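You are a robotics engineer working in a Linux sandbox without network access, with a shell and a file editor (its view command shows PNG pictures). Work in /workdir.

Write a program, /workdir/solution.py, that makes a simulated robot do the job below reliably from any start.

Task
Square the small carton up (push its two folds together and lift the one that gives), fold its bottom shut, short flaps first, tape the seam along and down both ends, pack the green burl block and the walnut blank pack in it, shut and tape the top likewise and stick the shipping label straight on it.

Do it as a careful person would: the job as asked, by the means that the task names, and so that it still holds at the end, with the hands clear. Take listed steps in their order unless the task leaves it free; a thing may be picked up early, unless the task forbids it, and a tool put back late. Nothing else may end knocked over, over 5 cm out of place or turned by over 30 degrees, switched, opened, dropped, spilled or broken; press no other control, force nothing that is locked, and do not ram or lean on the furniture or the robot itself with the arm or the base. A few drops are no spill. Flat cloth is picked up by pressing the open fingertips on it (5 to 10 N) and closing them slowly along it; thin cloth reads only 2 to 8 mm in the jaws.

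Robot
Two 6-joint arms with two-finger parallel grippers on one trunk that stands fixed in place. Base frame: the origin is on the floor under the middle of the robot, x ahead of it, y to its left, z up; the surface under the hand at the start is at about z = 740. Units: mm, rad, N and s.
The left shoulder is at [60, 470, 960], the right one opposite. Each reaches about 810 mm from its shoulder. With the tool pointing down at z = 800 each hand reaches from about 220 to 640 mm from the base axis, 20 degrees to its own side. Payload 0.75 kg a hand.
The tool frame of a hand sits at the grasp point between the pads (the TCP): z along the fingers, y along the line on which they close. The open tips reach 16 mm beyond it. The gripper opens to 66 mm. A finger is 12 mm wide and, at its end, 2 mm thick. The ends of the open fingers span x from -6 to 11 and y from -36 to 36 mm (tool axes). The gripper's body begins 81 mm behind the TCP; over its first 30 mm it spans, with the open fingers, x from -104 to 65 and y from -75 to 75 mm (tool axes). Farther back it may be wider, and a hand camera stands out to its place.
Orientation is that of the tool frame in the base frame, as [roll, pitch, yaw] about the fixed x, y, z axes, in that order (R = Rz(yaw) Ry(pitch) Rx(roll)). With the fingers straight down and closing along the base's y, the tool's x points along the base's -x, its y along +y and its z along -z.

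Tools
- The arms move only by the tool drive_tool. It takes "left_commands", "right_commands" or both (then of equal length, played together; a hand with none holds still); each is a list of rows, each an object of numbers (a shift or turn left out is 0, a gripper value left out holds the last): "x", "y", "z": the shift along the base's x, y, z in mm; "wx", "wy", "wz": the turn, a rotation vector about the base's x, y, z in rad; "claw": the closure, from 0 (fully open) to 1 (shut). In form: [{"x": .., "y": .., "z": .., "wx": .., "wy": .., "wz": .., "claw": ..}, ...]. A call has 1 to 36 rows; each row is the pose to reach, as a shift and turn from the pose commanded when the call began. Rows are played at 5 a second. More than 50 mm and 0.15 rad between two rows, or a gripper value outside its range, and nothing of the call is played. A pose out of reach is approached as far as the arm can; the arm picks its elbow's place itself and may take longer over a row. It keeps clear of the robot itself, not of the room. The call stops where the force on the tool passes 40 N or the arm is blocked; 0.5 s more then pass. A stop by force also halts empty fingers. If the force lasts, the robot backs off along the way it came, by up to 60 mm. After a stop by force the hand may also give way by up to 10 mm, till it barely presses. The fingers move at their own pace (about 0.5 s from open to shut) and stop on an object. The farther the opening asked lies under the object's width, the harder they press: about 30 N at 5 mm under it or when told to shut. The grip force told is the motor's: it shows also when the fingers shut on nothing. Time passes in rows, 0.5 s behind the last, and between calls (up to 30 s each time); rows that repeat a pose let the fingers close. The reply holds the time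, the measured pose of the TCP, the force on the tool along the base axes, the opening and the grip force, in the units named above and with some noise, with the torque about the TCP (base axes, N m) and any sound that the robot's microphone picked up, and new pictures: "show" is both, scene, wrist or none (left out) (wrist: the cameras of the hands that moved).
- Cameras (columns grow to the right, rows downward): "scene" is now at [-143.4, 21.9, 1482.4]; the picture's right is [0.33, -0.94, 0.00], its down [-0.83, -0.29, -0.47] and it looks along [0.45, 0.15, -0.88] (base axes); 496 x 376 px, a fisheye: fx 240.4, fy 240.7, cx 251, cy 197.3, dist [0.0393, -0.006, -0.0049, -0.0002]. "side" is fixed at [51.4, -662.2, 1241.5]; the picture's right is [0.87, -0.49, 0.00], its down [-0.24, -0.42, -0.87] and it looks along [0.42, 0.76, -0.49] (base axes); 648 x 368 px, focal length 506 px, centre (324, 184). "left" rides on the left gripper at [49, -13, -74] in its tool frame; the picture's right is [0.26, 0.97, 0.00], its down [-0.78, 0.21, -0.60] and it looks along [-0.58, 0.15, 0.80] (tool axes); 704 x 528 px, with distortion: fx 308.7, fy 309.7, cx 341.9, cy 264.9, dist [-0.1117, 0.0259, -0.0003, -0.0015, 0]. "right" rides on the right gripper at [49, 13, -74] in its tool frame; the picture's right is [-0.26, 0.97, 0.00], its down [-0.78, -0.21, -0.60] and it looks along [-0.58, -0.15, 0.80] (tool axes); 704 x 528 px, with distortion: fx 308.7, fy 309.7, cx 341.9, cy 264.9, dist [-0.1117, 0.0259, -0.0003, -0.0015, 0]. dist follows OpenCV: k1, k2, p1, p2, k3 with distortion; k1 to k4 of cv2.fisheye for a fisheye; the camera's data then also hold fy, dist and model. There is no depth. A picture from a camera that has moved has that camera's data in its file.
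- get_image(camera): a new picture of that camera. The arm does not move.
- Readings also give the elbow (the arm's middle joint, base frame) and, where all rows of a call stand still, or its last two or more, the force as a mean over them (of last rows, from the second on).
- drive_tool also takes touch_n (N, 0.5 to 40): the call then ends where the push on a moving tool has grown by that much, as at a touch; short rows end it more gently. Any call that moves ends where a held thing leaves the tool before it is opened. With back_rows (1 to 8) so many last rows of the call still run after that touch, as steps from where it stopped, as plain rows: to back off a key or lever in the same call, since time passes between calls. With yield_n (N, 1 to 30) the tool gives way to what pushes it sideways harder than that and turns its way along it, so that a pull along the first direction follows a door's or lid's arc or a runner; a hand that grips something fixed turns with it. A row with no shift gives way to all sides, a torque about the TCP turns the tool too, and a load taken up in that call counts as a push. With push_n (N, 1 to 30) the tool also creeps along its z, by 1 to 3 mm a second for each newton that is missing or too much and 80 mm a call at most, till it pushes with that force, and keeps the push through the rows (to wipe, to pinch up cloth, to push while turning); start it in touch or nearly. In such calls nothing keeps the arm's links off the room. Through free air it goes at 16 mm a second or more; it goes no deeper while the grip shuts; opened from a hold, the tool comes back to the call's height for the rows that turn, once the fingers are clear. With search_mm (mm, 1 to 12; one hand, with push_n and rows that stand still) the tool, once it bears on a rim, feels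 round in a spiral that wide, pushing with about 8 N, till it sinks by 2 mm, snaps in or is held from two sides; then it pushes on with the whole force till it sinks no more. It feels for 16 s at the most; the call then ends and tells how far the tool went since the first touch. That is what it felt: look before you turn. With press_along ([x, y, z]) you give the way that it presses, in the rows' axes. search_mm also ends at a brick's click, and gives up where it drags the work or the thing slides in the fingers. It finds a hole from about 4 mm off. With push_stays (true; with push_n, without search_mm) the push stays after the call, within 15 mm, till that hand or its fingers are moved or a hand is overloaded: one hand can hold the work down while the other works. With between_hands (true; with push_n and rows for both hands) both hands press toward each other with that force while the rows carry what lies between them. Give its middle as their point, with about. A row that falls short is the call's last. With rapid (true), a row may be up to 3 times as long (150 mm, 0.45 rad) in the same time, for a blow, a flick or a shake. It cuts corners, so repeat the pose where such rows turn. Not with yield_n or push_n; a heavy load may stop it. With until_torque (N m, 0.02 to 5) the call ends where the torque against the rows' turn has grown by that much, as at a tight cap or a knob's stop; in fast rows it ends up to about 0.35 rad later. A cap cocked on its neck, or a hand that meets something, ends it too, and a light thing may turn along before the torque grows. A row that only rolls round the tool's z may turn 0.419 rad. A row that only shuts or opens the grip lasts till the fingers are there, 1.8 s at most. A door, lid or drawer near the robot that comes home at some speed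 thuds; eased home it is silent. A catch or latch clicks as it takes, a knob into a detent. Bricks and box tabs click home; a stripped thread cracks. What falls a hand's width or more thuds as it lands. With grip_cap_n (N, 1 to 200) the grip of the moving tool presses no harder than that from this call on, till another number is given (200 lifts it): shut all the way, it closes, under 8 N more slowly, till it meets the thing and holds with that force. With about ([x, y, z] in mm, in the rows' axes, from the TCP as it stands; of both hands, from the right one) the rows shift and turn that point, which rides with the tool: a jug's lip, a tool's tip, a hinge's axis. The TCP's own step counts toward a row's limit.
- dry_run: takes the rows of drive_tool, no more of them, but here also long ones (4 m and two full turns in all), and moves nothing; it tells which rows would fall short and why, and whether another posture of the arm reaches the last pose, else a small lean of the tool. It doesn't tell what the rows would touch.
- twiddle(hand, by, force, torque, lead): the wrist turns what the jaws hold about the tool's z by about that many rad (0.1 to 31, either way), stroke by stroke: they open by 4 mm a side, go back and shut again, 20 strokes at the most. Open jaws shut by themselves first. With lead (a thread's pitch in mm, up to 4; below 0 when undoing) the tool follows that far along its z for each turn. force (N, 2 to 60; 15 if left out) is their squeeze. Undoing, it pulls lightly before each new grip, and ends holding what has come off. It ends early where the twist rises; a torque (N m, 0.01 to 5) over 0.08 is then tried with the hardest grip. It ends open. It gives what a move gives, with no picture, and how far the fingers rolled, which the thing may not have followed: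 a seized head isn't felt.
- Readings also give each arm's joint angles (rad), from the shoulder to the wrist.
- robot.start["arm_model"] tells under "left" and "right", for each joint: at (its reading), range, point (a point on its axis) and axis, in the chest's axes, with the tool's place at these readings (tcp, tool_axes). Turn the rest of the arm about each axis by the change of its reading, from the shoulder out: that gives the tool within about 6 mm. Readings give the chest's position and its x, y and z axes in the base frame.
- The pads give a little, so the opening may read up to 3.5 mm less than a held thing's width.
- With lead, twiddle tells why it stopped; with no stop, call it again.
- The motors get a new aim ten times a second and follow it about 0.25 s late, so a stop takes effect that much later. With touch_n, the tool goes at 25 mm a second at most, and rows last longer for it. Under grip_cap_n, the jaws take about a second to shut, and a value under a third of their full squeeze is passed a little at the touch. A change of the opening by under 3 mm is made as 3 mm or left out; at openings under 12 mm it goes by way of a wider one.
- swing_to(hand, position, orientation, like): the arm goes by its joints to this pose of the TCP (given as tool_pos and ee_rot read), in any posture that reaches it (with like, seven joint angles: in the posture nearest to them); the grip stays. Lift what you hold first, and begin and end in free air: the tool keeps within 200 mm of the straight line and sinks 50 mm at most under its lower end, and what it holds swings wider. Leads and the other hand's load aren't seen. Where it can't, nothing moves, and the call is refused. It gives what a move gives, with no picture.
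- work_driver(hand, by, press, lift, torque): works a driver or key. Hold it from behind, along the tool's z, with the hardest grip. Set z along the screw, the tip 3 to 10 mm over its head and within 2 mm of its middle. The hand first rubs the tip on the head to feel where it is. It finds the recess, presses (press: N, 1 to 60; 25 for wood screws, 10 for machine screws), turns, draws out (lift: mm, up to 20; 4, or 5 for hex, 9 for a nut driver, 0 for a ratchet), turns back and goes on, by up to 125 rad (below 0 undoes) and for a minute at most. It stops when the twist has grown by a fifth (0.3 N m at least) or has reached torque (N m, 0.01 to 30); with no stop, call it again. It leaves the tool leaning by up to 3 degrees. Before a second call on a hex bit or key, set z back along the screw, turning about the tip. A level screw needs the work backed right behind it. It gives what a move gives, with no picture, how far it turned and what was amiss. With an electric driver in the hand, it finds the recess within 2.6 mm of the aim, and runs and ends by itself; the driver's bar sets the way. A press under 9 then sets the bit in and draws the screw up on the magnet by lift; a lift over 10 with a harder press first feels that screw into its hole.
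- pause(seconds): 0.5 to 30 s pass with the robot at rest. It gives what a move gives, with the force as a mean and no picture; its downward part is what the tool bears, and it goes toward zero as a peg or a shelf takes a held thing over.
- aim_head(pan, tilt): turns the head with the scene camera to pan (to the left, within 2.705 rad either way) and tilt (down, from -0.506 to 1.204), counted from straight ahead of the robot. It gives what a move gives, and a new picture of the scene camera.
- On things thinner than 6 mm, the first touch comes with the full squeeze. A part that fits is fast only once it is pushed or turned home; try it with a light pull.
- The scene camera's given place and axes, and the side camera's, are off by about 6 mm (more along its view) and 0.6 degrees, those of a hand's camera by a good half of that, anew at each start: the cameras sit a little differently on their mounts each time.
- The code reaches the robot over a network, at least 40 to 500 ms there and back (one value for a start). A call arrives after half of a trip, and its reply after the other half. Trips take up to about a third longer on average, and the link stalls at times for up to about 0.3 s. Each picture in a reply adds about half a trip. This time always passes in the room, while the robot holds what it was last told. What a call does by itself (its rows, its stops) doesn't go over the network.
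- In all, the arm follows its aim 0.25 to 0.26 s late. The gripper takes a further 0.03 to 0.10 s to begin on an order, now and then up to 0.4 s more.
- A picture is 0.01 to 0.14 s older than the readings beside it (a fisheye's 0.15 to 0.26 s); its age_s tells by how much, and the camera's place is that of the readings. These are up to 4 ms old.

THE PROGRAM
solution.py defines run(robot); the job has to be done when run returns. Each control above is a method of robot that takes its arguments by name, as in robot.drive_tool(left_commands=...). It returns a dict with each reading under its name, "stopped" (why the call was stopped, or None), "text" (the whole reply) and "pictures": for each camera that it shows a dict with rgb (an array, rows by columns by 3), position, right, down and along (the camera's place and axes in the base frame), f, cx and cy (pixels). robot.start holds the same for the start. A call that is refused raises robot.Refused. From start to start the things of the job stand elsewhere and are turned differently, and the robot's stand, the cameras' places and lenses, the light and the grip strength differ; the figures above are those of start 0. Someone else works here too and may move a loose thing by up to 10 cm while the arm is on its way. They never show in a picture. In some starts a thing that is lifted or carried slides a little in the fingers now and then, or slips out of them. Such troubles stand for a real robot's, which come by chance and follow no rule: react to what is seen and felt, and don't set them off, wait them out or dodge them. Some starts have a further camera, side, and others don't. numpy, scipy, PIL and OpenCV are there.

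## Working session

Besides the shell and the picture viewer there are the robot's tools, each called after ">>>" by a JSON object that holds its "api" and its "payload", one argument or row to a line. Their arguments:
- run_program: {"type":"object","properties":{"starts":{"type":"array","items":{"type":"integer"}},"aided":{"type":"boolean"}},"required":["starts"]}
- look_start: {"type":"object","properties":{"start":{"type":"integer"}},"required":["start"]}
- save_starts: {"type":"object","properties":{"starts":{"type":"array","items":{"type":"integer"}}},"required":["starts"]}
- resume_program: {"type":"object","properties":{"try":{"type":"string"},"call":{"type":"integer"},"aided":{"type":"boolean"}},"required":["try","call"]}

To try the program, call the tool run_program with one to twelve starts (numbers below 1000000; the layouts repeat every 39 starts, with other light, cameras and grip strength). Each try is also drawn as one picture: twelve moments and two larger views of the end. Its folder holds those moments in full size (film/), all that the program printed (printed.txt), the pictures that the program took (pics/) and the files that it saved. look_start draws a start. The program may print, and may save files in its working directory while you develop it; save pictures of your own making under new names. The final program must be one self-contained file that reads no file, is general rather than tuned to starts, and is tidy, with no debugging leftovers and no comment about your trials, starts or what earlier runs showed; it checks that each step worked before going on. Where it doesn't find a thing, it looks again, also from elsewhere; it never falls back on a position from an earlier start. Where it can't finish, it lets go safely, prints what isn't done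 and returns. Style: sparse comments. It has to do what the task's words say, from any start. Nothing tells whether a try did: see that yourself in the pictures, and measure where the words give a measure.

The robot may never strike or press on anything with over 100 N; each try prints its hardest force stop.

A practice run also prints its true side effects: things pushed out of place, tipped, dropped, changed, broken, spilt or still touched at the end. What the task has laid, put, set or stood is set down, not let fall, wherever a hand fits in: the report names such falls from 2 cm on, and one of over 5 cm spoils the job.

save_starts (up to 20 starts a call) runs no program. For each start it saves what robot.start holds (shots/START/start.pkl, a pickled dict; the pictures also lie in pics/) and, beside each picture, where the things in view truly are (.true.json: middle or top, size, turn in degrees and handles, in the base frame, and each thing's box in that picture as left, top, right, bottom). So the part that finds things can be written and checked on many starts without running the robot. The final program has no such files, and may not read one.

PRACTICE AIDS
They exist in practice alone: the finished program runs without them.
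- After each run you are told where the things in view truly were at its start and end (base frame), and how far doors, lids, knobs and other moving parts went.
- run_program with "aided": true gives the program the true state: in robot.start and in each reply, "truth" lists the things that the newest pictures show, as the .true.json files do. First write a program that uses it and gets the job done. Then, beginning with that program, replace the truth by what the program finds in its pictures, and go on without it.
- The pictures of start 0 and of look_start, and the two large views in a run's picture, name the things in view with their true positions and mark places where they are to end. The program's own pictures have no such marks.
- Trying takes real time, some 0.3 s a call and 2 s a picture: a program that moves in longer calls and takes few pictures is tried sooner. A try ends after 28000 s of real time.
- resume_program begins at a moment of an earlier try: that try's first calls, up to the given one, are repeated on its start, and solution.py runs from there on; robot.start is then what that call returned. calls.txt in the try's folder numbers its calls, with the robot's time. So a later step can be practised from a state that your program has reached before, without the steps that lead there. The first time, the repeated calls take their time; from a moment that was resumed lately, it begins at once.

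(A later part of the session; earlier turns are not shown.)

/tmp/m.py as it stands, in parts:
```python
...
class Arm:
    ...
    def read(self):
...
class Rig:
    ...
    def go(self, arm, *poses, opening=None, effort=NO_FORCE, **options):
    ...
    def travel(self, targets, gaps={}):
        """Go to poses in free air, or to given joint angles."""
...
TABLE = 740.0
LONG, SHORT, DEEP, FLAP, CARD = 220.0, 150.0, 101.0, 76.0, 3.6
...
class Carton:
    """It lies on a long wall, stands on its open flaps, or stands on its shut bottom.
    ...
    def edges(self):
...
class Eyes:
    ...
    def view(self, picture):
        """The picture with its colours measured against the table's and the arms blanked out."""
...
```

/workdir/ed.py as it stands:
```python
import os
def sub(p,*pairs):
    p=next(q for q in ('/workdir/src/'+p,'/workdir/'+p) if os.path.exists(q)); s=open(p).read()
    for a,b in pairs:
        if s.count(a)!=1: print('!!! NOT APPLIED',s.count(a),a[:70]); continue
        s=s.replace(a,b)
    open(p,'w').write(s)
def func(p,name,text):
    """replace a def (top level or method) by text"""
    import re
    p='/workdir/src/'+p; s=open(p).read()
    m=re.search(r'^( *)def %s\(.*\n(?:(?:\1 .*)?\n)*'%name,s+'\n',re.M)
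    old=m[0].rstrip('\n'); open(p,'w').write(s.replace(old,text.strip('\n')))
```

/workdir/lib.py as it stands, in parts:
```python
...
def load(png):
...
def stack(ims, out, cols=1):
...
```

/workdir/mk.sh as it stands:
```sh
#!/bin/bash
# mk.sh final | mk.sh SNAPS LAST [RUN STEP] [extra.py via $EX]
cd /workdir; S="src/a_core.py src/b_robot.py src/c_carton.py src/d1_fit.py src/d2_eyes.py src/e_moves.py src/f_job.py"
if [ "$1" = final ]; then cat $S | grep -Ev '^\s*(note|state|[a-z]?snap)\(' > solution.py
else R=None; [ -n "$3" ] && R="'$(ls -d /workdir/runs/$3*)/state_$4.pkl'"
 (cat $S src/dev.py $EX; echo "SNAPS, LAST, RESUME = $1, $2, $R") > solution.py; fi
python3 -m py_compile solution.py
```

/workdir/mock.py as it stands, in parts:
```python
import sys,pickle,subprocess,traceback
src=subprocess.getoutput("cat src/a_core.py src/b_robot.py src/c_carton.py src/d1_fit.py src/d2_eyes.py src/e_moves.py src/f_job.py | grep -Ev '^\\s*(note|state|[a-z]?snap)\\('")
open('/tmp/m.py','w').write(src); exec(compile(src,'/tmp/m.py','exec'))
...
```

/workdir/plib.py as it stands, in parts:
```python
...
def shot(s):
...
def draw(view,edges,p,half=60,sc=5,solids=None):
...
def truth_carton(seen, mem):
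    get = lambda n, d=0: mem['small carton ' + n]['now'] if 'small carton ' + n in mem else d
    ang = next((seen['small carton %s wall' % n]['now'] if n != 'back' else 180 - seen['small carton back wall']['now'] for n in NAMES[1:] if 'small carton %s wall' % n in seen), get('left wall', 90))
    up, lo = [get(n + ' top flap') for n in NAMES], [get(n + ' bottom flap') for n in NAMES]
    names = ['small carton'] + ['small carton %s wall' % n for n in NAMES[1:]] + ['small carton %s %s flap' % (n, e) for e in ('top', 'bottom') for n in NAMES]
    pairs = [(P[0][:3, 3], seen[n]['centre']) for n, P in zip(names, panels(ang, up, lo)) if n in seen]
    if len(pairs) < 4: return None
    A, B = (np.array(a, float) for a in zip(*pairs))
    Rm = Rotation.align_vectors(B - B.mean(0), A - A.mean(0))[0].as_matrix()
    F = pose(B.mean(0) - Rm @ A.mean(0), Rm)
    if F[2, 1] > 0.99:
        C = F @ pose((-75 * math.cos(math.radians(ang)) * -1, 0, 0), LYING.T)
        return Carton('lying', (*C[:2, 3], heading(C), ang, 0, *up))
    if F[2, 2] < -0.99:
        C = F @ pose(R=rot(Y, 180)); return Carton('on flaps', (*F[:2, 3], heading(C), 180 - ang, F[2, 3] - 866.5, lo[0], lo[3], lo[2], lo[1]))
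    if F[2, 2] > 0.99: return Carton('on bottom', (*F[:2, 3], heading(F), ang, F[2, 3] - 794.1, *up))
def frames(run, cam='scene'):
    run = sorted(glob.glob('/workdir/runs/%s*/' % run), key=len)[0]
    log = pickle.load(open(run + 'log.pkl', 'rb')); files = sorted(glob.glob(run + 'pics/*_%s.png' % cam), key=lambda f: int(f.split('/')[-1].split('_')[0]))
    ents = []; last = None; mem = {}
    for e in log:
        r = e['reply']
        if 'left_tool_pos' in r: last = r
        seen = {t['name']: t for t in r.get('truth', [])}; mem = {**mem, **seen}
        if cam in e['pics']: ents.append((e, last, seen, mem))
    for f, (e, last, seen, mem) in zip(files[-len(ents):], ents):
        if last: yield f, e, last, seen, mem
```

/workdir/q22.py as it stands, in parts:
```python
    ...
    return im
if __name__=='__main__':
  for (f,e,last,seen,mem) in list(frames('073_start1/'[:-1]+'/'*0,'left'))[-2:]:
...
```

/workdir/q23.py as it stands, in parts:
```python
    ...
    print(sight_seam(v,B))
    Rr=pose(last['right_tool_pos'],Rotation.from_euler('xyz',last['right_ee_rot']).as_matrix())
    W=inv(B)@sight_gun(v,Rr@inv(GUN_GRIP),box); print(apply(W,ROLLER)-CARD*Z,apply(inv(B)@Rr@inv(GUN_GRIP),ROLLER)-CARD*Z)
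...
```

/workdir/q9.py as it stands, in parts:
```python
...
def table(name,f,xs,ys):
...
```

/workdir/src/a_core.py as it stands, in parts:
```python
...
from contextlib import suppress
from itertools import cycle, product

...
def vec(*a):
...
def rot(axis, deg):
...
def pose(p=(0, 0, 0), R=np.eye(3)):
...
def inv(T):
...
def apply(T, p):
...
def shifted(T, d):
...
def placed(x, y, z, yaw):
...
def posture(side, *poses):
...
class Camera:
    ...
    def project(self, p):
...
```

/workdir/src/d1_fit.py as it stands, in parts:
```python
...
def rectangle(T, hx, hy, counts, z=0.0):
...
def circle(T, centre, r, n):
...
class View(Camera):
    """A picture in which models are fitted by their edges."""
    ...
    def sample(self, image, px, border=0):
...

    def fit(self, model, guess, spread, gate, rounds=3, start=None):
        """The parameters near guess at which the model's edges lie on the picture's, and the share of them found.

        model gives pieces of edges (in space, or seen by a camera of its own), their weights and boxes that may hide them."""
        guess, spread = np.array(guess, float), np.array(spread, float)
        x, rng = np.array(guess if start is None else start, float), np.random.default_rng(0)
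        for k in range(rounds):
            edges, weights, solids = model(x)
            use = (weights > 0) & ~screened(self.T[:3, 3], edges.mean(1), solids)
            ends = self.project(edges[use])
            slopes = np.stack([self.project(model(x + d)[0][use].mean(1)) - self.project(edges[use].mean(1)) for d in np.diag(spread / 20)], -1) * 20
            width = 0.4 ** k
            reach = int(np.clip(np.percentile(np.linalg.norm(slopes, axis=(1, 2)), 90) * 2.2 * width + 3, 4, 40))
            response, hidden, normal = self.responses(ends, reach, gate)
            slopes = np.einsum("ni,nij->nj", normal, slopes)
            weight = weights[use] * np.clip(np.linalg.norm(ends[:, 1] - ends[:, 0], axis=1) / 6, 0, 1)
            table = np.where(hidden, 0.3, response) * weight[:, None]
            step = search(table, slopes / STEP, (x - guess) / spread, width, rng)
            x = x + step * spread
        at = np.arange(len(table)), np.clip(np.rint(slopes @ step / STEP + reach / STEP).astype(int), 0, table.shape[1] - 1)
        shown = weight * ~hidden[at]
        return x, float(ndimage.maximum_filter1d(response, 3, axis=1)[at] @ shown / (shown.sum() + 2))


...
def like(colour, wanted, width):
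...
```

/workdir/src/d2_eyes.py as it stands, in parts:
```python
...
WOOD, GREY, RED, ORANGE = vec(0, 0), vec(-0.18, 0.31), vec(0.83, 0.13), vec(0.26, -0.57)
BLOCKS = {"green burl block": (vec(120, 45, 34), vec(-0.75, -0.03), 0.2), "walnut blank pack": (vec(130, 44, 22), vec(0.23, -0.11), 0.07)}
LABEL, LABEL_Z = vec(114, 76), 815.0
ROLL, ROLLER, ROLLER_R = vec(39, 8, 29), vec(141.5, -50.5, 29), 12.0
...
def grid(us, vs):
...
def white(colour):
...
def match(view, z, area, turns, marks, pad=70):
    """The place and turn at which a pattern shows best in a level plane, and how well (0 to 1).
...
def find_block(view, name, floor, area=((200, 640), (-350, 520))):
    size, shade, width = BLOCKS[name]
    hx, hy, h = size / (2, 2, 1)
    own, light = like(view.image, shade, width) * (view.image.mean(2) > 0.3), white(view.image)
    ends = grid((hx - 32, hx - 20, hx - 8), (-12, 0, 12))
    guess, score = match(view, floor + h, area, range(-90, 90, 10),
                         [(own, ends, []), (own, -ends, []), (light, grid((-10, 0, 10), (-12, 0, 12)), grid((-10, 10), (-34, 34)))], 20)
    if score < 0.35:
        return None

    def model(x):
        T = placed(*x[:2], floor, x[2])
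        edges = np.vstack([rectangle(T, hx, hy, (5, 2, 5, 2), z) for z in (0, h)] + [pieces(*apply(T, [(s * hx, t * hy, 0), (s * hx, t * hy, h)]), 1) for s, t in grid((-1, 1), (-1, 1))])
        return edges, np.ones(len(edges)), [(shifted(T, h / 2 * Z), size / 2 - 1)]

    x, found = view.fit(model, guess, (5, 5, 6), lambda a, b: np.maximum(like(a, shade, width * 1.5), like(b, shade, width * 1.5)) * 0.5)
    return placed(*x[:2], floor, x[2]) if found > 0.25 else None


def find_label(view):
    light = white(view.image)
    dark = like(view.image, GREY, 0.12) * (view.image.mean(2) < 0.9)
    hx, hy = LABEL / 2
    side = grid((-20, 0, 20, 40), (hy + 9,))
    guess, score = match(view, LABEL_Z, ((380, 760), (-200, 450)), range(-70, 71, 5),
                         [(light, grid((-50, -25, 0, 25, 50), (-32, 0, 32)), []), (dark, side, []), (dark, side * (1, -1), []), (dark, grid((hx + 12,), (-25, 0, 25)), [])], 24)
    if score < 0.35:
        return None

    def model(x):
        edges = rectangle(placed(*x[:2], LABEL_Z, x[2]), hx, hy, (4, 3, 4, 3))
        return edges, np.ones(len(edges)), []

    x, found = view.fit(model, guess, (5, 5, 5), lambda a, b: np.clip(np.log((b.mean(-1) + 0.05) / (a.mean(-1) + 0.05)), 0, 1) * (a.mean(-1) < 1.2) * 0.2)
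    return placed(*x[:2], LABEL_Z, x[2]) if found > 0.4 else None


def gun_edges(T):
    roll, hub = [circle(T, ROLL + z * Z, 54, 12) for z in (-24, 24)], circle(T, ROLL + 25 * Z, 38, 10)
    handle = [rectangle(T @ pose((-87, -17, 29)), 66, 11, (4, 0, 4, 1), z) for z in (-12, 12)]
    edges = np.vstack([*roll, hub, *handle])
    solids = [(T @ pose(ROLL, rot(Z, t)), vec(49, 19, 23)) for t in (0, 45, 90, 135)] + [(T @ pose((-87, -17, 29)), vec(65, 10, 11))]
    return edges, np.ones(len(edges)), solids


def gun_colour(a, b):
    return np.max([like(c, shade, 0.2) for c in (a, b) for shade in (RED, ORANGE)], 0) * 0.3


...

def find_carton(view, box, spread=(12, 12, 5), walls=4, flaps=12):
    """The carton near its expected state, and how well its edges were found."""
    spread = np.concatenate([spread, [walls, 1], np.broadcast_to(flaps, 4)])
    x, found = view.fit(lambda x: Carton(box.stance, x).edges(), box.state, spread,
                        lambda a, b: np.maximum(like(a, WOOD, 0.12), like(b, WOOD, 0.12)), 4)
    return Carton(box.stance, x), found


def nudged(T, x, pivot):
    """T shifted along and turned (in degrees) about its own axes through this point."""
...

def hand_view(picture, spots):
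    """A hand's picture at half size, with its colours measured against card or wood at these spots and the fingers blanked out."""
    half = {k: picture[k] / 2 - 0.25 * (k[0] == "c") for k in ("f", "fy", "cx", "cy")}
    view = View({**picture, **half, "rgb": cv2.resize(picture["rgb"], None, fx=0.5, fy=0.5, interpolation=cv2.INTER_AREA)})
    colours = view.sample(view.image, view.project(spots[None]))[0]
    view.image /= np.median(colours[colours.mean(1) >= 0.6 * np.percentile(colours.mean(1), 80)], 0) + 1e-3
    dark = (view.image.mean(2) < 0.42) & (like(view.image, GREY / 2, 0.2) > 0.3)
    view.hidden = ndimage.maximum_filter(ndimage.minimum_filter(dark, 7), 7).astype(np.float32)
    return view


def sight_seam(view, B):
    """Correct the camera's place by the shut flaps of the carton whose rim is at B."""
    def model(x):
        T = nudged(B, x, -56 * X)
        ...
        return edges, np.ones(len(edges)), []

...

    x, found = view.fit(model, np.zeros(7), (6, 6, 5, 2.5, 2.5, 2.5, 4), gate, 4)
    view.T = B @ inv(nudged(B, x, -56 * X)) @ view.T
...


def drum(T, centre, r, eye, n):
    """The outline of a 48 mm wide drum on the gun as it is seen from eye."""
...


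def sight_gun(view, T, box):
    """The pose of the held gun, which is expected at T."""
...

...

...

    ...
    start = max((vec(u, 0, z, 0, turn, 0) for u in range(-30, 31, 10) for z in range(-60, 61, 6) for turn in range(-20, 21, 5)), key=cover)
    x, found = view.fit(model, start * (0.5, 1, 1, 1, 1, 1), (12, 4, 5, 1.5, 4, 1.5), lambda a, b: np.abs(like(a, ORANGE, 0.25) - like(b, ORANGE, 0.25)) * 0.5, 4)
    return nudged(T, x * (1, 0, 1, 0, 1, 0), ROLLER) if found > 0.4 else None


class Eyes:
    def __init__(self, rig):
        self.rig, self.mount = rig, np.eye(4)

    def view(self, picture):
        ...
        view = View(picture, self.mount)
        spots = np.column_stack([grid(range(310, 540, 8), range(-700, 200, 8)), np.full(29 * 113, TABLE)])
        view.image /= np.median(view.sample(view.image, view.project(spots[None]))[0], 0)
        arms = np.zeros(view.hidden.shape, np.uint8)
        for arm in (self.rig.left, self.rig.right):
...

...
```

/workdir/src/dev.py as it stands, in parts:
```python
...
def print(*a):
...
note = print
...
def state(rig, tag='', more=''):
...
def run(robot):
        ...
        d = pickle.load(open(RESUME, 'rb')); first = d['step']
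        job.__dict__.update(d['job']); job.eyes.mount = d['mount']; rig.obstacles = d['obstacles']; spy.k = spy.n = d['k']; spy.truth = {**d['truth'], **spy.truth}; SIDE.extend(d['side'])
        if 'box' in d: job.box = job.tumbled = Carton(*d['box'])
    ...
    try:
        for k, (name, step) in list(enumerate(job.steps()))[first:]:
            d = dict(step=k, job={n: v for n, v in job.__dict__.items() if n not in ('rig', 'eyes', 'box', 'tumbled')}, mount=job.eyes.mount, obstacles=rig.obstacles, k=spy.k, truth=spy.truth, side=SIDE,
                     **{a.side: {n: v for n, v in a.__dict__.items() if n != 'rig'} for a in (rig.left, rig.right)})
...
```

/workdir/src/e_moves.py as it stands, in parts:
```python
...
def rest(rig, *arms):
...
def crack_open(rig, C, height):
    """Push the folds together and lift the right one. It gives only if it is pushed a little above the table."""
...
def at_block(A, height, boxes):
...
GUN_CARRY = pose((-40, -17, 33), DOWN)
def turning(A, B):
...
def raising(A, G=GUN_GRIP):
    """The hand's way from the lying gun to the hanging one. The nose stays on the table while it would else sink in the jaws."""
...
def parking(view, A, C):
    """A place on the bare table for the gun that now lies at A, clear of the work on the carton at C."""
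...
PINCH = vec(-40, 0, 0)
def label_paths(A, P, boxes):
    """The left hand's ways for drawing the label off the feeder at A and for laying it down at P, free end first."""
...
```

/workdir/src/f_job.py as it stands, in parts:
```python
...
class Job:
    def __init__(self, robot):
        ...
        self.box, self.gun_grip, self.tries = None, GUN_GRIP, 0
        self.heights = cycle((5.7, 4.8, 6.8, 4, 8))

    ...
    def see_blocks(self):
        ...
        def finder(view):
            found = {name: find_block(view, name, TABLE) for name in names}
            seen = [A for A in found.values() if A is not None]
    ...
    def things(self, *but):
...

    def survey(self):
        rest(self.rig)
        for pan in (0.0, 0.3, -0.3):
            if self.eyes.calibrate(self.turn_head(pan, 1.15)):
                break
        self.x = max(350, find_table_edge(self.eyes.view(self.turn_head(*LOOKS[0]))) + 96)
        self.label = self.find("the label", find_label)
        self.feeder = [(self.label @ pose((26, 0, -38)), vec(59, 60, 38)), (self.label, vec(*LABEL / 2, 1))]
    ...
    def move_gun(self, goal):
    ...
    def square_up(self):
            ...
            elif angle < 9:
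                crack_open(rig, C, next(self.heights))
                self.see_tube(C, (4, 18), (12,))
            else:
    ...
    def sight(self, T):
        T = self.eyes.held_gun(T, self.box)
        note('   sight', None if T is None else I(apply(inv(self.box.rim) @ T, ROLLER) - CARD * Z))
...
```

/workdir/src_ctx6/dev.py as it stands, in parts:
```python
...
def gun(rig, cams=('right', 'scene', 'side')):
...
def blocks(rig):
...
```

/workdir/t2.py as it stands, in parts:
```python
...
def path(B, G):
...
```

View /workdir/v/a.png

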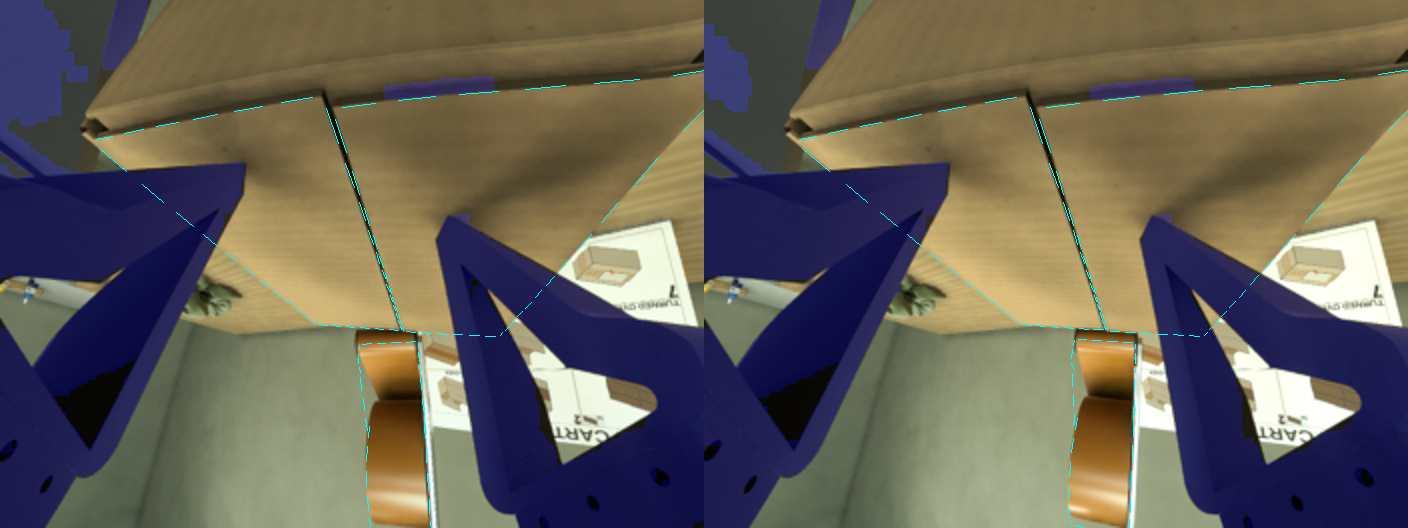

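```bash
cd /workdir
cat > q24.py <<'P'
from plib import *
import os
def cases(runs):
  for run in runs:
    d=glob.glob('runs/%s*'%run)[0]; st=sorted(glob.glob(d+'/state_*.pkl'),key=os.path.getmtime)
    eyes,_,_=shot(32); eyes.mount=pickle.load(open(st[-1],'rb'))['mount']; prev=None
    for f,e,last,seen,mem in frames(os.path.basename(d)):
        tb=truth_carton(seen,mem)
        if tb is None or tb.angle<5: continue
        if tb.stance!='lying' and not -135<tb.yaw<45: tb=Carton(tb.stance,(*tb.state[:2],(tb.yaw+360)%360-180,*tb.state[3:5],*np.roll(tb.flaps,2)))
        key=(tuple(np.round(tb.state/3)),tuple(np.round(np.array(last['right_tool_pos'])/60)),tuple(np.round(np.array(last['left_tool_pos'])/60)))
        if key==prev: continue
        prev=key; eyes.rig.last=last; v=eyes.view({**e['pics']['scene'],'rgb':np.array(Image.open(f).convert('RGB'))})
        yield run,e['n'],v,tb
if __name__=='__main__':
    ims=[]
    for run,n,v,tb in cases(['079']):
        if n in (94,116,149):
            b=Carton('on flaps',{94:(361,-157,-17,96,0,7,5,-6,19),116:(364,-154,-23,94,0,5,-11,1,-6),149:(359,-165,-26,90,0,-5,116,-1,109)}[n])
            ims.append(draw(v,b.edges()[0][:0],tb.frame[:3,3]+30*Z,52,4.2))
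            for c in (tb,b): ed,w,so=c.edges(); ims.append(draw(v,ed[w>0],tb.frame[:3,3]+30*Z,52,4.2,so))
    stack(ims,'v/a.png',3)
P
python3 q24.py
```

```text
/workdir/q24.py:6: DeprecationWarning: Pickle, copy, and deepcopy support will be removed from itertools in Python 3.14.
  eyes,_,_=shot(32); eyes.mount=pickle.load(open(st[-1],'rb'))['mount']; prev=None
```

View /workdir/v/a.png

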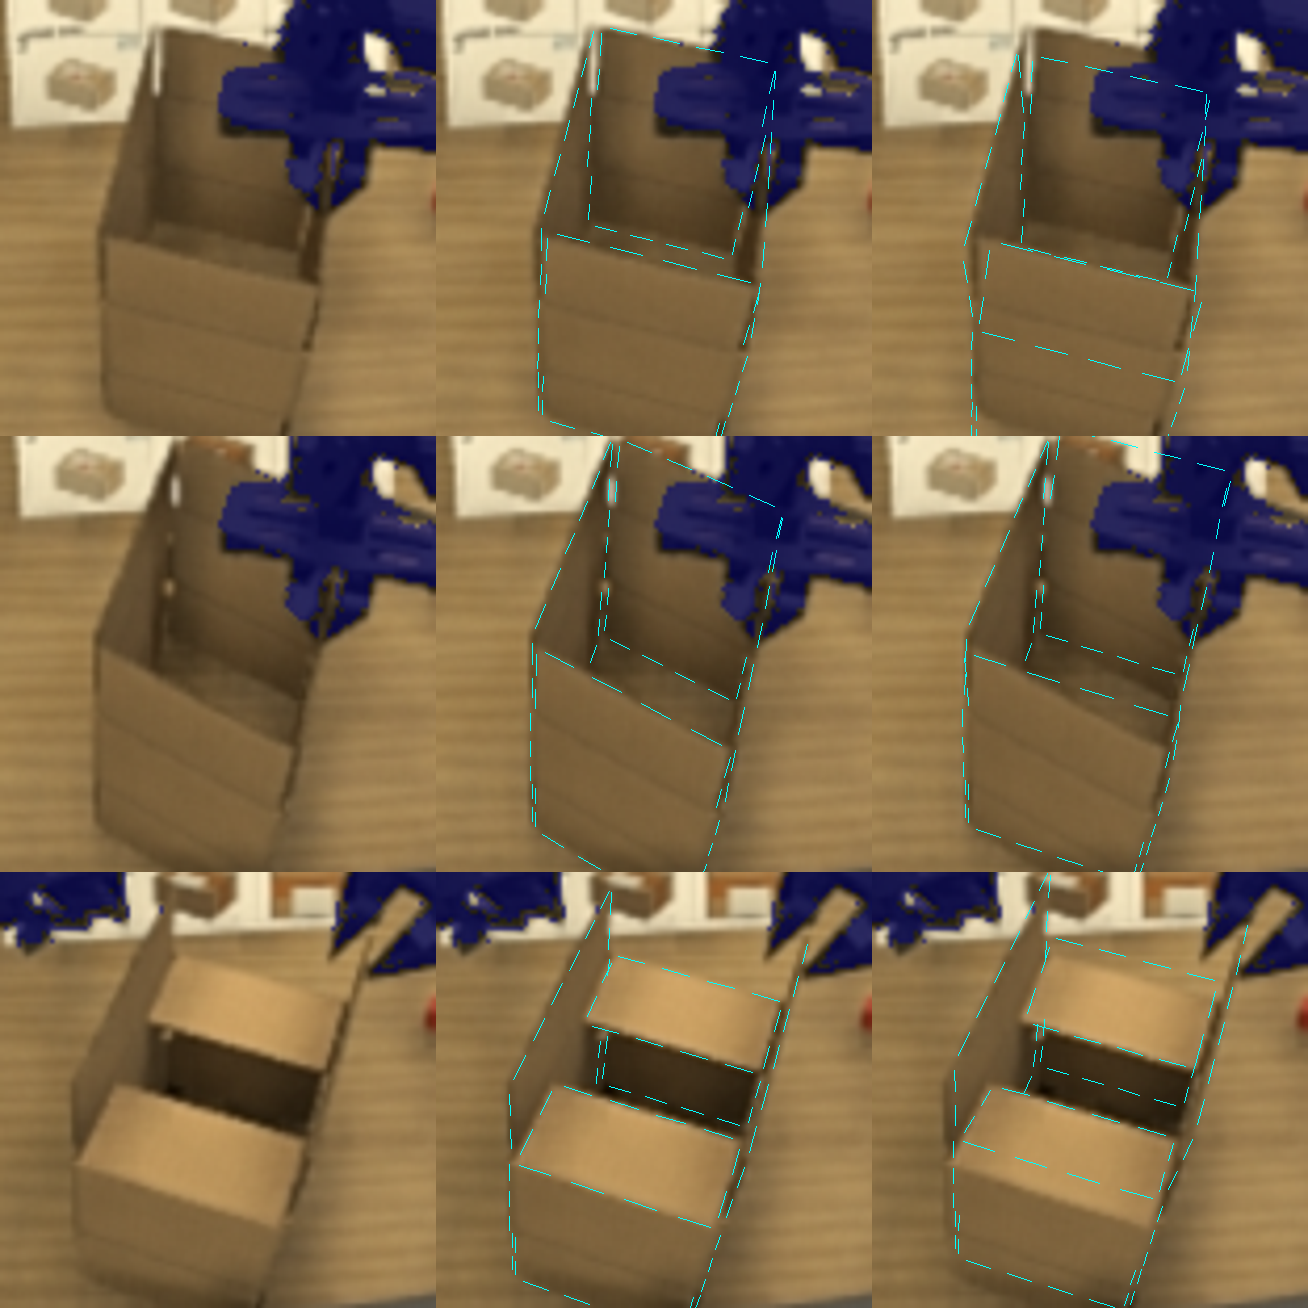

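```bash
cd /workdir && cat > q25.py <<'P'
import warnings; warnings.simplefilter('ignore')
from q24 import *
if not os.path.exists('/tmp/cases.pkl') or len(sys.argv)>2:
    C=[(r,n,{**v.__dict__,'image':v.image.astype(np.float16),'hidden':v.hidden.astype(np.uint8)},tb.stance,tb.state) for r,n,v,tb in cases(sys.argv[2:] or ['069','071','072','073_start1/'[:-1],'073_start12','077','079'])]
    pickle.dump(C,open('/tmp/cases.pkl','wb'))
C=pickle.load(open('/tmp/cases.pkl','rb')); rng=np.random.default_rng(int(sys.argv[1])); bad=0; t=time.time(); E=[]; Q=[]
for r,n,d,st,x in C:
    v=View.__new__(View); v.__dict__.update(d); v.image=v.image.astype(np.float32); v.hidden=v.hidden.astype(np.float32)
    shut=x[5:].min()>85
    g=Carton(st,x+rng.uniform(-1,1,9)*(28,28,10,14*(x[6]<50),0,*[8*(not shut and st!='lying')]*4))
    b,q=find_carton(v,g,**({'flaps':2} if shut or st=='lying' else {})); err=b.state-x; E.append(err); Q.append(q)
    if np.abs(err[:4]).max()>6: bad+=1; print(r,n,x.round().astype(int),'err',err.round().astype(int),'%.2f'%q,'true fit %.2f'%find_carton(v,Carton(st,x),spread=(2,2,1),walls=1,flaps=1)[1]) if bad<9 else 0
print(len(C),'bad',bad,'med',np.median(np.abs(E),0),'q',np.percentile(Q,(5,25,50))*100,'%.2f s'%((time.time()-t)/len(C)))
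P
export OMP_NUM_THREADS=1 OPENBLAS_NUM_THREADS=1; python3 q25.py 1 | tail -1
python3 - <<'P'
from ed import sub, func
func('d1_fit.py','search','''
def search(table, slopes, offset, width, rng, starts):
    """The step that moves all rows of the table onto their highest values, found by narrowing down random tries."""
    n, size = table.shape
    rows = np.arange(n) * size

    def scores(tries, blur):
        smooth = ndimage.gaussian_filter1d(ndimage.maximum_filter1d(table, 1 + 2 * int(blur / 2), axis=1), max(blur / 2, 0.6), axis=1).ravel()
        d = np.clip(tries @ slopes.T + size // 2, 0, size - 1.001)
        i = d.astype(int)
        return (smooth[rows + i] * (1 + i - d) + smooth[rows + i + 1] * (d - i)).sum(1) - 0.25 * ((tries + offset) ** 2).sum(1)

    def narrow(mean, root):
        for _ in range(12):
            tries = mean + rng.standard_normal((500, len(mean))) @ root.T
            best = tries[np.argsort(scores(tries, np.median(np.linalg.norm(slopes @ root, axis=1)) * 0.25))[-40:]]
            mean, root = best.mean(0), np.linalg.cholesky(np.cov(best.T).reshape(root.shape) + 0.12 * root @ root.T)
        return mean

    ends = np.array([narrow(rng.standard_normal(len(offset)) * width * (k > 0), np.eye(len(offset)) * width * (0.7 if k else 1.2)) for k in range(starts)])
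    return ends[scores(ends, 2).argmax()]
''')
sub('d1_fit.py',('def fit(self, model, guess, spread, gate, rounds=3, start=None):','def fit(self, model, guess, spread, gate):'),
('x, rng = np.array(guess if start is None else start, float), np.random.default_rng(0)\n        for k in range(rounds):','x, rng = guess, np.random.default_rng(0)\n        for width, starts in ((1, 8), (0.7, 5), (0.3, 2), (0.1, 1)):'),
('            width = 0.4 ** k\n',''),('width, rng)\n            x = x','width, rng, starts)\n            x = x'))
s=open('src/d2_eyes.py').read().replace(', gate, 4)',', gate)').replace('WOOD, 0.12)), 4)','WOOD, 0.12)))').replace('* 0.5, 4)','* 0.5)').replace('spread=(12, 12, 5), walls=4, flaps=12','spread=(16, 16, 6), walls=8, flaps=8'); open('src/d2_eyes.py','w').write(s)
P
python3 q25.py 1
```

```text
79 bad 10 med [1.3 1.4 0.4 1.6 0.2 0.8 0.9 1.1 0.3] q [63.3 72.1 75.7] 0.23 s
079 139 [ 364 -154  -22   95    0   -1   12   -1   37] err [ 2  6  1  2  0 -4 -2  3  2] 0.84 true fit 0.81
79 bad 1 med [0.9 1.2 0.4 1.5 0.1 0.5 1.  1.2 0.6] q [70.7 73.9 76.6] 0.28 s
```

```bash
cd /workdir && for d in runs/*; do echo -n "$(basename $d):$(ls $d/pics 2>/dev/null| grep -c 'right.png')/$(ls $d/pics 2>/dev/null| grep -c 'left.png') "; done; df -h . | tail -1; du -sh runs shots
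```

```text
003_start6:0/0 004_start1:0/0 005_start1:0/0 006_start1:0/0 007_start1:0/0 008_start1:0/0 009_start1:0/0 010_start1:0/0 011_start20:0/0 012_start20:0/0 013_start20:0/0 014_start32:0/0 015_start32:0/0 016_start32:0/0 017_start32:0/0 018_start32:0/0 019_start32:0/0 020_start11:0/0 021_start11:0/0 022_start11:0/0 023_start11:0/0 024_start11:0/0 025_start11:0/0 026_start11:0/0 027_start1:0/0 028_start1:0/0 029_start1:0/0 030_start1:0/0 031_start32:0/0 032_start32:0/0 033_start32:0/0 034_start32:0/0 035_start32:0/0 036_start32:0/0 037_start32:0/0 038_start32:0/0 039_start32:0/0 040_start32:0/0 041_start32:0/0 042_start32:0/0 043_start32:0/0 044_start32:0/0 045_start32:0/0 046_start32:0/0 047_start32:0/0 048_start32:0/0 049_start32:0/0 050_start32:0/0 051_start32:0/0 052_start32:0/0 053_start32:0/0 054_start32:0/0 055_start32:0/0 056_start32:0/0 057_start32:0/0 058_start32:0/0 059_start32:0/0 060_start32:0/0 061_start32:0/0 062_start32:0/0 063_start32:0/0 064_start32:0/0 065_start32:0/0 066_start8:0/0 067_start32:0/0 068_start32:0/0 069_start32:0/0 070_start32:0/0 071_start32:0/0 072_start32:0/0 073_start1:3/5 073_start12:1/1 073_start3:1/3 074_start3:1/3 075_start3:0/0 076_start3:0/0 077_start3:0/0 078_start3:0/0 079_start3:0/4 /dev/vda        252G  2.1G   80G   3% /
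230M	runs
194M	shots
```

```bash
cd /workdir && cp -r src src_ctx10a && python3 - <<'P'
from ed import sub, func
func('d2_eyes.py','find_block','''
def block_model(name):
    """A model is a pair: what gives its edges at a pose, and what tells whether two colours may meet at one."""
    size, shade, width = BLOCKS[name]
    hx, hy, h = size / (2, 2, 1)

    def edges(T):
        posts = [pieces(*apply(T, [(s * hx, t * hy, 0), (s * hx, t * hy, h)]), 1) for s, t in grid((-1, 1), (-1, 1))]
        return np.vstack([rectangle(T, hx, hy, (5, 2, 5, 2), z) for z in (0, h)] + posts), 1, [(T @ pose(h / 2 * Z), size / 2 - 1)]

    return edges, lambda a, b: np.maximum(like(a, shade, width * 1.5), like(b, shade, width * 1.5)) * 0.5


def label_model():
    return lambda T: (rectangle(T, *LABEL / 2, (6, 4, 6, 4)), 1, []), lambda a, b: np.clip(white(b) - white(a), 0, 1) * 0.3


def gun_model():
    def edges(T):
        roll, hub = [circle(T, ROLL + z * Z, 54, 12) for z in (-24, 24)], circle(T, ROLL + 25 * Z, 38, 10)
        handle = [rectangle(T @ pose((-87, -17, 29)), 66, 11, (4, 0, 4, 1), z) for z in (-12, 12)]
        solids = [(T @ pose(ROLL, rot(Z, t)), vec(49, 19, 23)) for t in (0, 45, 90, 135)] + [(T @ pose((-87, -17, 29)), vec(65, 10, 11))]
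        return np.vstack([*roll, hub, *handle]), 1, solids

    return edges, lambda a, b: np.max([like(c, shade, 0.2) for c in (a, b) for shade in (RED, ORANGE)], 0) * 0.3


def card_colour(a, b):
    return np.maximum(like(a, WOOD, 0.12), like(b, WOOD, 0.12))


def carton_model(box, *screens):
    """The carton as it is, by the pose of its rim; screens are boxes in front of it."""
    pieces, weights, solids = box.edges()

    def edges(T):
        W = T @ inv(box.rim)
        return apply(W, pieces), weights, [(W @ S, half) for S, half in solids] + list(screens)

    return edges, card_colour


def seam_model():
    def edges(T):
        return np.vstack([rectangle(T @ pose((0, s * FLAP / 2, CARD)), LONG / 2 - 3, FLAP / 2 - 0.5, (12, 6, 12, 6)) for s in (1, -1)]), 1, []

    return edges, lambda a, b: like(b, WOOD, 0.12) * np.clip(b.mean(-1) * 3 - 1.6, 0, 1)


def fit_level(view, model, guess, z, least):
    x, found = view.fit(lambda x: model[0](placed(*x[:2], z, x[2])), guess, (5, 5, 5), model[1])
    return placed(*x[:2], z, x[2]) if found > least else None


def find_block(view, name, floor, area=((200, 640), (-350, 520))):
    size, shade, width = BLOCKS[name]
    own, light = like(view.image, shade, width) * (view.image.mean(2) > 0.3), white(view.image)
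    ends = grid(size[0] / 2 - vec(32, 20, 8), (-12, 0, 12))
    guess, score = match(view, floor + size[2], area, range(-90, 90, 10),
                         [(own, ends, []), (own, -ends, []), (light, grid((-10, 0, 10), (-12, 0, 12)), grid((-10, 10), (-34, 34)))], 20)
    return fit_level(view, block_model(name), guess, floor, 0.25) if score > 0.35 else None
''')
func('d2_eyes.py','find_label','''
def find_label(view):
    light = white(view.image)
    dark = like(view.image, GREY, 0.12) * (view.image.mean(2) < 0.9)
    hx, hy = LABEL / 2
    side = grid((-20, 0, 20, 40), (hy + 9,))
    guess, score = match(view, LABEL_Z, ((380, 760), (-200, 450)), range(-70, 71, 5),
                         [(light, grid((-50, -25, 0, 25, 50), (-32, 0, 32)), []), (dark, side, []), (dark, side * (1, -1), []), (dark, grid((hx + 12,), (-25, 0, 25)), [])], 24)
    return fit_level(view, label_model(), guess, LABEL_Z, 0.4) if score > 0.35 else None
''')
for f in ('gun_edges','gun_colour','hand_view','sight_seam'): func('d2_eyes.py',f,'')
sub('d2_eyes.py',('''    if score < 0.35:
        return None
    x, found = view.fit(lambda x: gun_edges(placed(*x[:2], TABLE, x[2])), guess, (5, 5, 5), gun_colour)
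    return placed(*x[:2], TABLE, x[2]) if found > 0.3 else None
''','''    return fit_level(view, gun_model(), guess, TABLE, 0.3) if score > 0.35 else None
'''),
('self.rig, self.mount = rig, np.eye(4)','self.rig, self.mount, self.shades = rig, np.eye(4), {}'),
('''        spots = np.column_stack([grid(range(310, 540, 8), range(-700, 200, 8)), np.full(29 * 113, TABLE)])
        view.image /= np.median(view.sample(view.image, view.project(spots[None]))[0], 0)
''','''        view.image /= table_shade(view)
'''),
('class Eyes:','''def table_shade(view):
    spots = apply(pose(TABLE * Z), np.pad(grid(range(310, 540, 8), range(-700, 200, 8)), ((0, 0), (0, 1))))
    colours = view.sample(view.image, view.project(spots[None]))[0]
    return np.median(colours[colours.mean(1) > 0.6 * np.percentile(colours.mean(1), 90)], 0)


class Eyes:'''))
func('d2_eyes.py','held_gun','''
    def hand_view(self, arm):
        """A hand's picture at half size, with its colours measured against the table's and the fingers blanked out."""
        picture = self.rig.picture(arm.side)
        half = {k: picture[k] / 2 - 0.25 * (k[0] == "c") for k in ("f", "fy", "cx", "cy")}
        view = View({**picture, **half, "rgb": cv2.resize(picture["rgb"], None, fx=0.5, fy=0.5, interpolation=cv2.INTER_AREA)})
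        if arm.side not in self.shades:
            self.shades[arm.side] = table_shade(view)
        view.image /= self.shades[arm.side]
        dark = (view.image.mean(2) < 0.45) & (like(view.image, GREY / 2, 0.2) > 0.3)
        view.hidden = ndimage.maximum_filter(ndimage.minimum_filter(dark, 7), 7).astype(np.float32)
        return view

    def close_up(self, arm, model, A, pivot=(0, 0, 0)):
        return fit_free(self.hand_view(arm), model, A, pivot)

    def held_gun(self, T, box):
        """While the left hand holds the flaps down, its camera looks along the seam at the gun."""
        view = self.hand_view(self.rig.left)
        B = fit_free(view, seam_model(), box.rim, -56 * X)
        if B is not None:
            view.T = box.rim @ inv(B) @ view.T
            return sight_gun(view, T, box)
''')
sub('d2_eyes.py',('def drum(','''def fit_free(view, model, A, pivot):
    """Where a thing at A seems to be for a hand, whose fingers and camera are not quite where they are read."""
    x, found = view.fit(lambda x: model[0](nudged(A, x, vec(*pivot))), np.zeros(6), (8, 8, 6, 2.5, 2.5, 3.5), model[1])
    note('   close', x, '%.2f' % found)
    return nudged(A, x, vec(*pivot)) if found > 0.4 else None


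def drum('''))
import re
s=open('src/d2_eyes.py').read(); open('src/d2_eyes.py','w').write(re.sub(r'\n{4,}','\n\n\n',s))
sub('d1_fit.py',('            use = (weights > 0)','            weights = np.broadcast_to(weights, len(edges))\n            use = (weights > 0)'))
P
cat > ex/hov.py <<'P'
def make_room(self):
    rig, L, R = self.rig, self.rig.left, self.rig.right
    data = []
    def look(arm, kind, A, pivot):
        v = self.eyes.hand_view(arm); data.append((kind, A, pivot, v.__dict__, dict(rig.robot.truth)))
        pickle.dump(data, open('hov.pkl', 'wb'))
    for name, A in self.blocks.items():
        h = BLOCKS[name][0][2]; path = at_block(A, h, self.things(name))
        rig.travel({L: posture('left', *path)}, {L: 66}); rig.go(L, shifted(path[1], 45 * Z)); look(L, name, A, (0, 0, h)); rig.go(L, path[0])
    take, lay = label_paths(self.label, placed(365, -110, 848, -33), self.feeder)
    rig.travel({L: posture('left', *take)}, {L: 36}); look(L, 'label', self.label, PINCH)
    rig.go(L, take[1]); look(L, 'label', self.label, PINCH); rig.go(L, take[0]); rest(rig, L)
    self.flat_spot = placed(self.x, -150, TABLE, 0)
    B = parking(self.eyes.view(rig.picture("scene")), self.gun, self.flat_spot)
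    way = turning(self.gun, B); rig.travel({R: posture('right', *way)}, {R: 66}); rig.go(R, shifted(way[1], 50 * Z)); look(R, 'gun', self.gun, GUN_CARRY[:3, 3])
    self.move_gun(B)
    way = raising(self.gun); rig.travel({R: posture('right', *way)}, {R: 66}); rig.go(R, shifted(way[1], 50 * Z)); look(R, 'gun', self.gun, GUN_CARRY[:3, 3])
Job.make_room = make_room
P
python3 - <<'P'
from ed import sub
sub('f_job.py',('''    def survey(self):
''','''    def survey(self):
        for arm in (self.rig.left, self.rig.right):
            self.eyes.hand_view(arm)
'''),('self.heights = cycle((5.7, 4.8, 6.8, 4, 8))','self.heights = [5.7, 4.8, 6.8, 4, 8]'),
('crack_open(rig, C, next(self.heights))\n','crack_open(rig, C, self.heights[0])\n                self.heights.append(self.heights.pop(0))\n'))
sub('a_core.py',('import cycle, product','import product'))
sub('dev.py',("job.eyes.mount = d['mount'];","job.eyes.mount = d['mount']; job.eyes.shades = d.get('shades', {});"),("mount=job.eyes.mount,","mount=job.eyes.mount, shades=job.eyes.shades,"))
P
EX=ex/hov.py ./mk.sh 0 1
```

```text
(no output)
```

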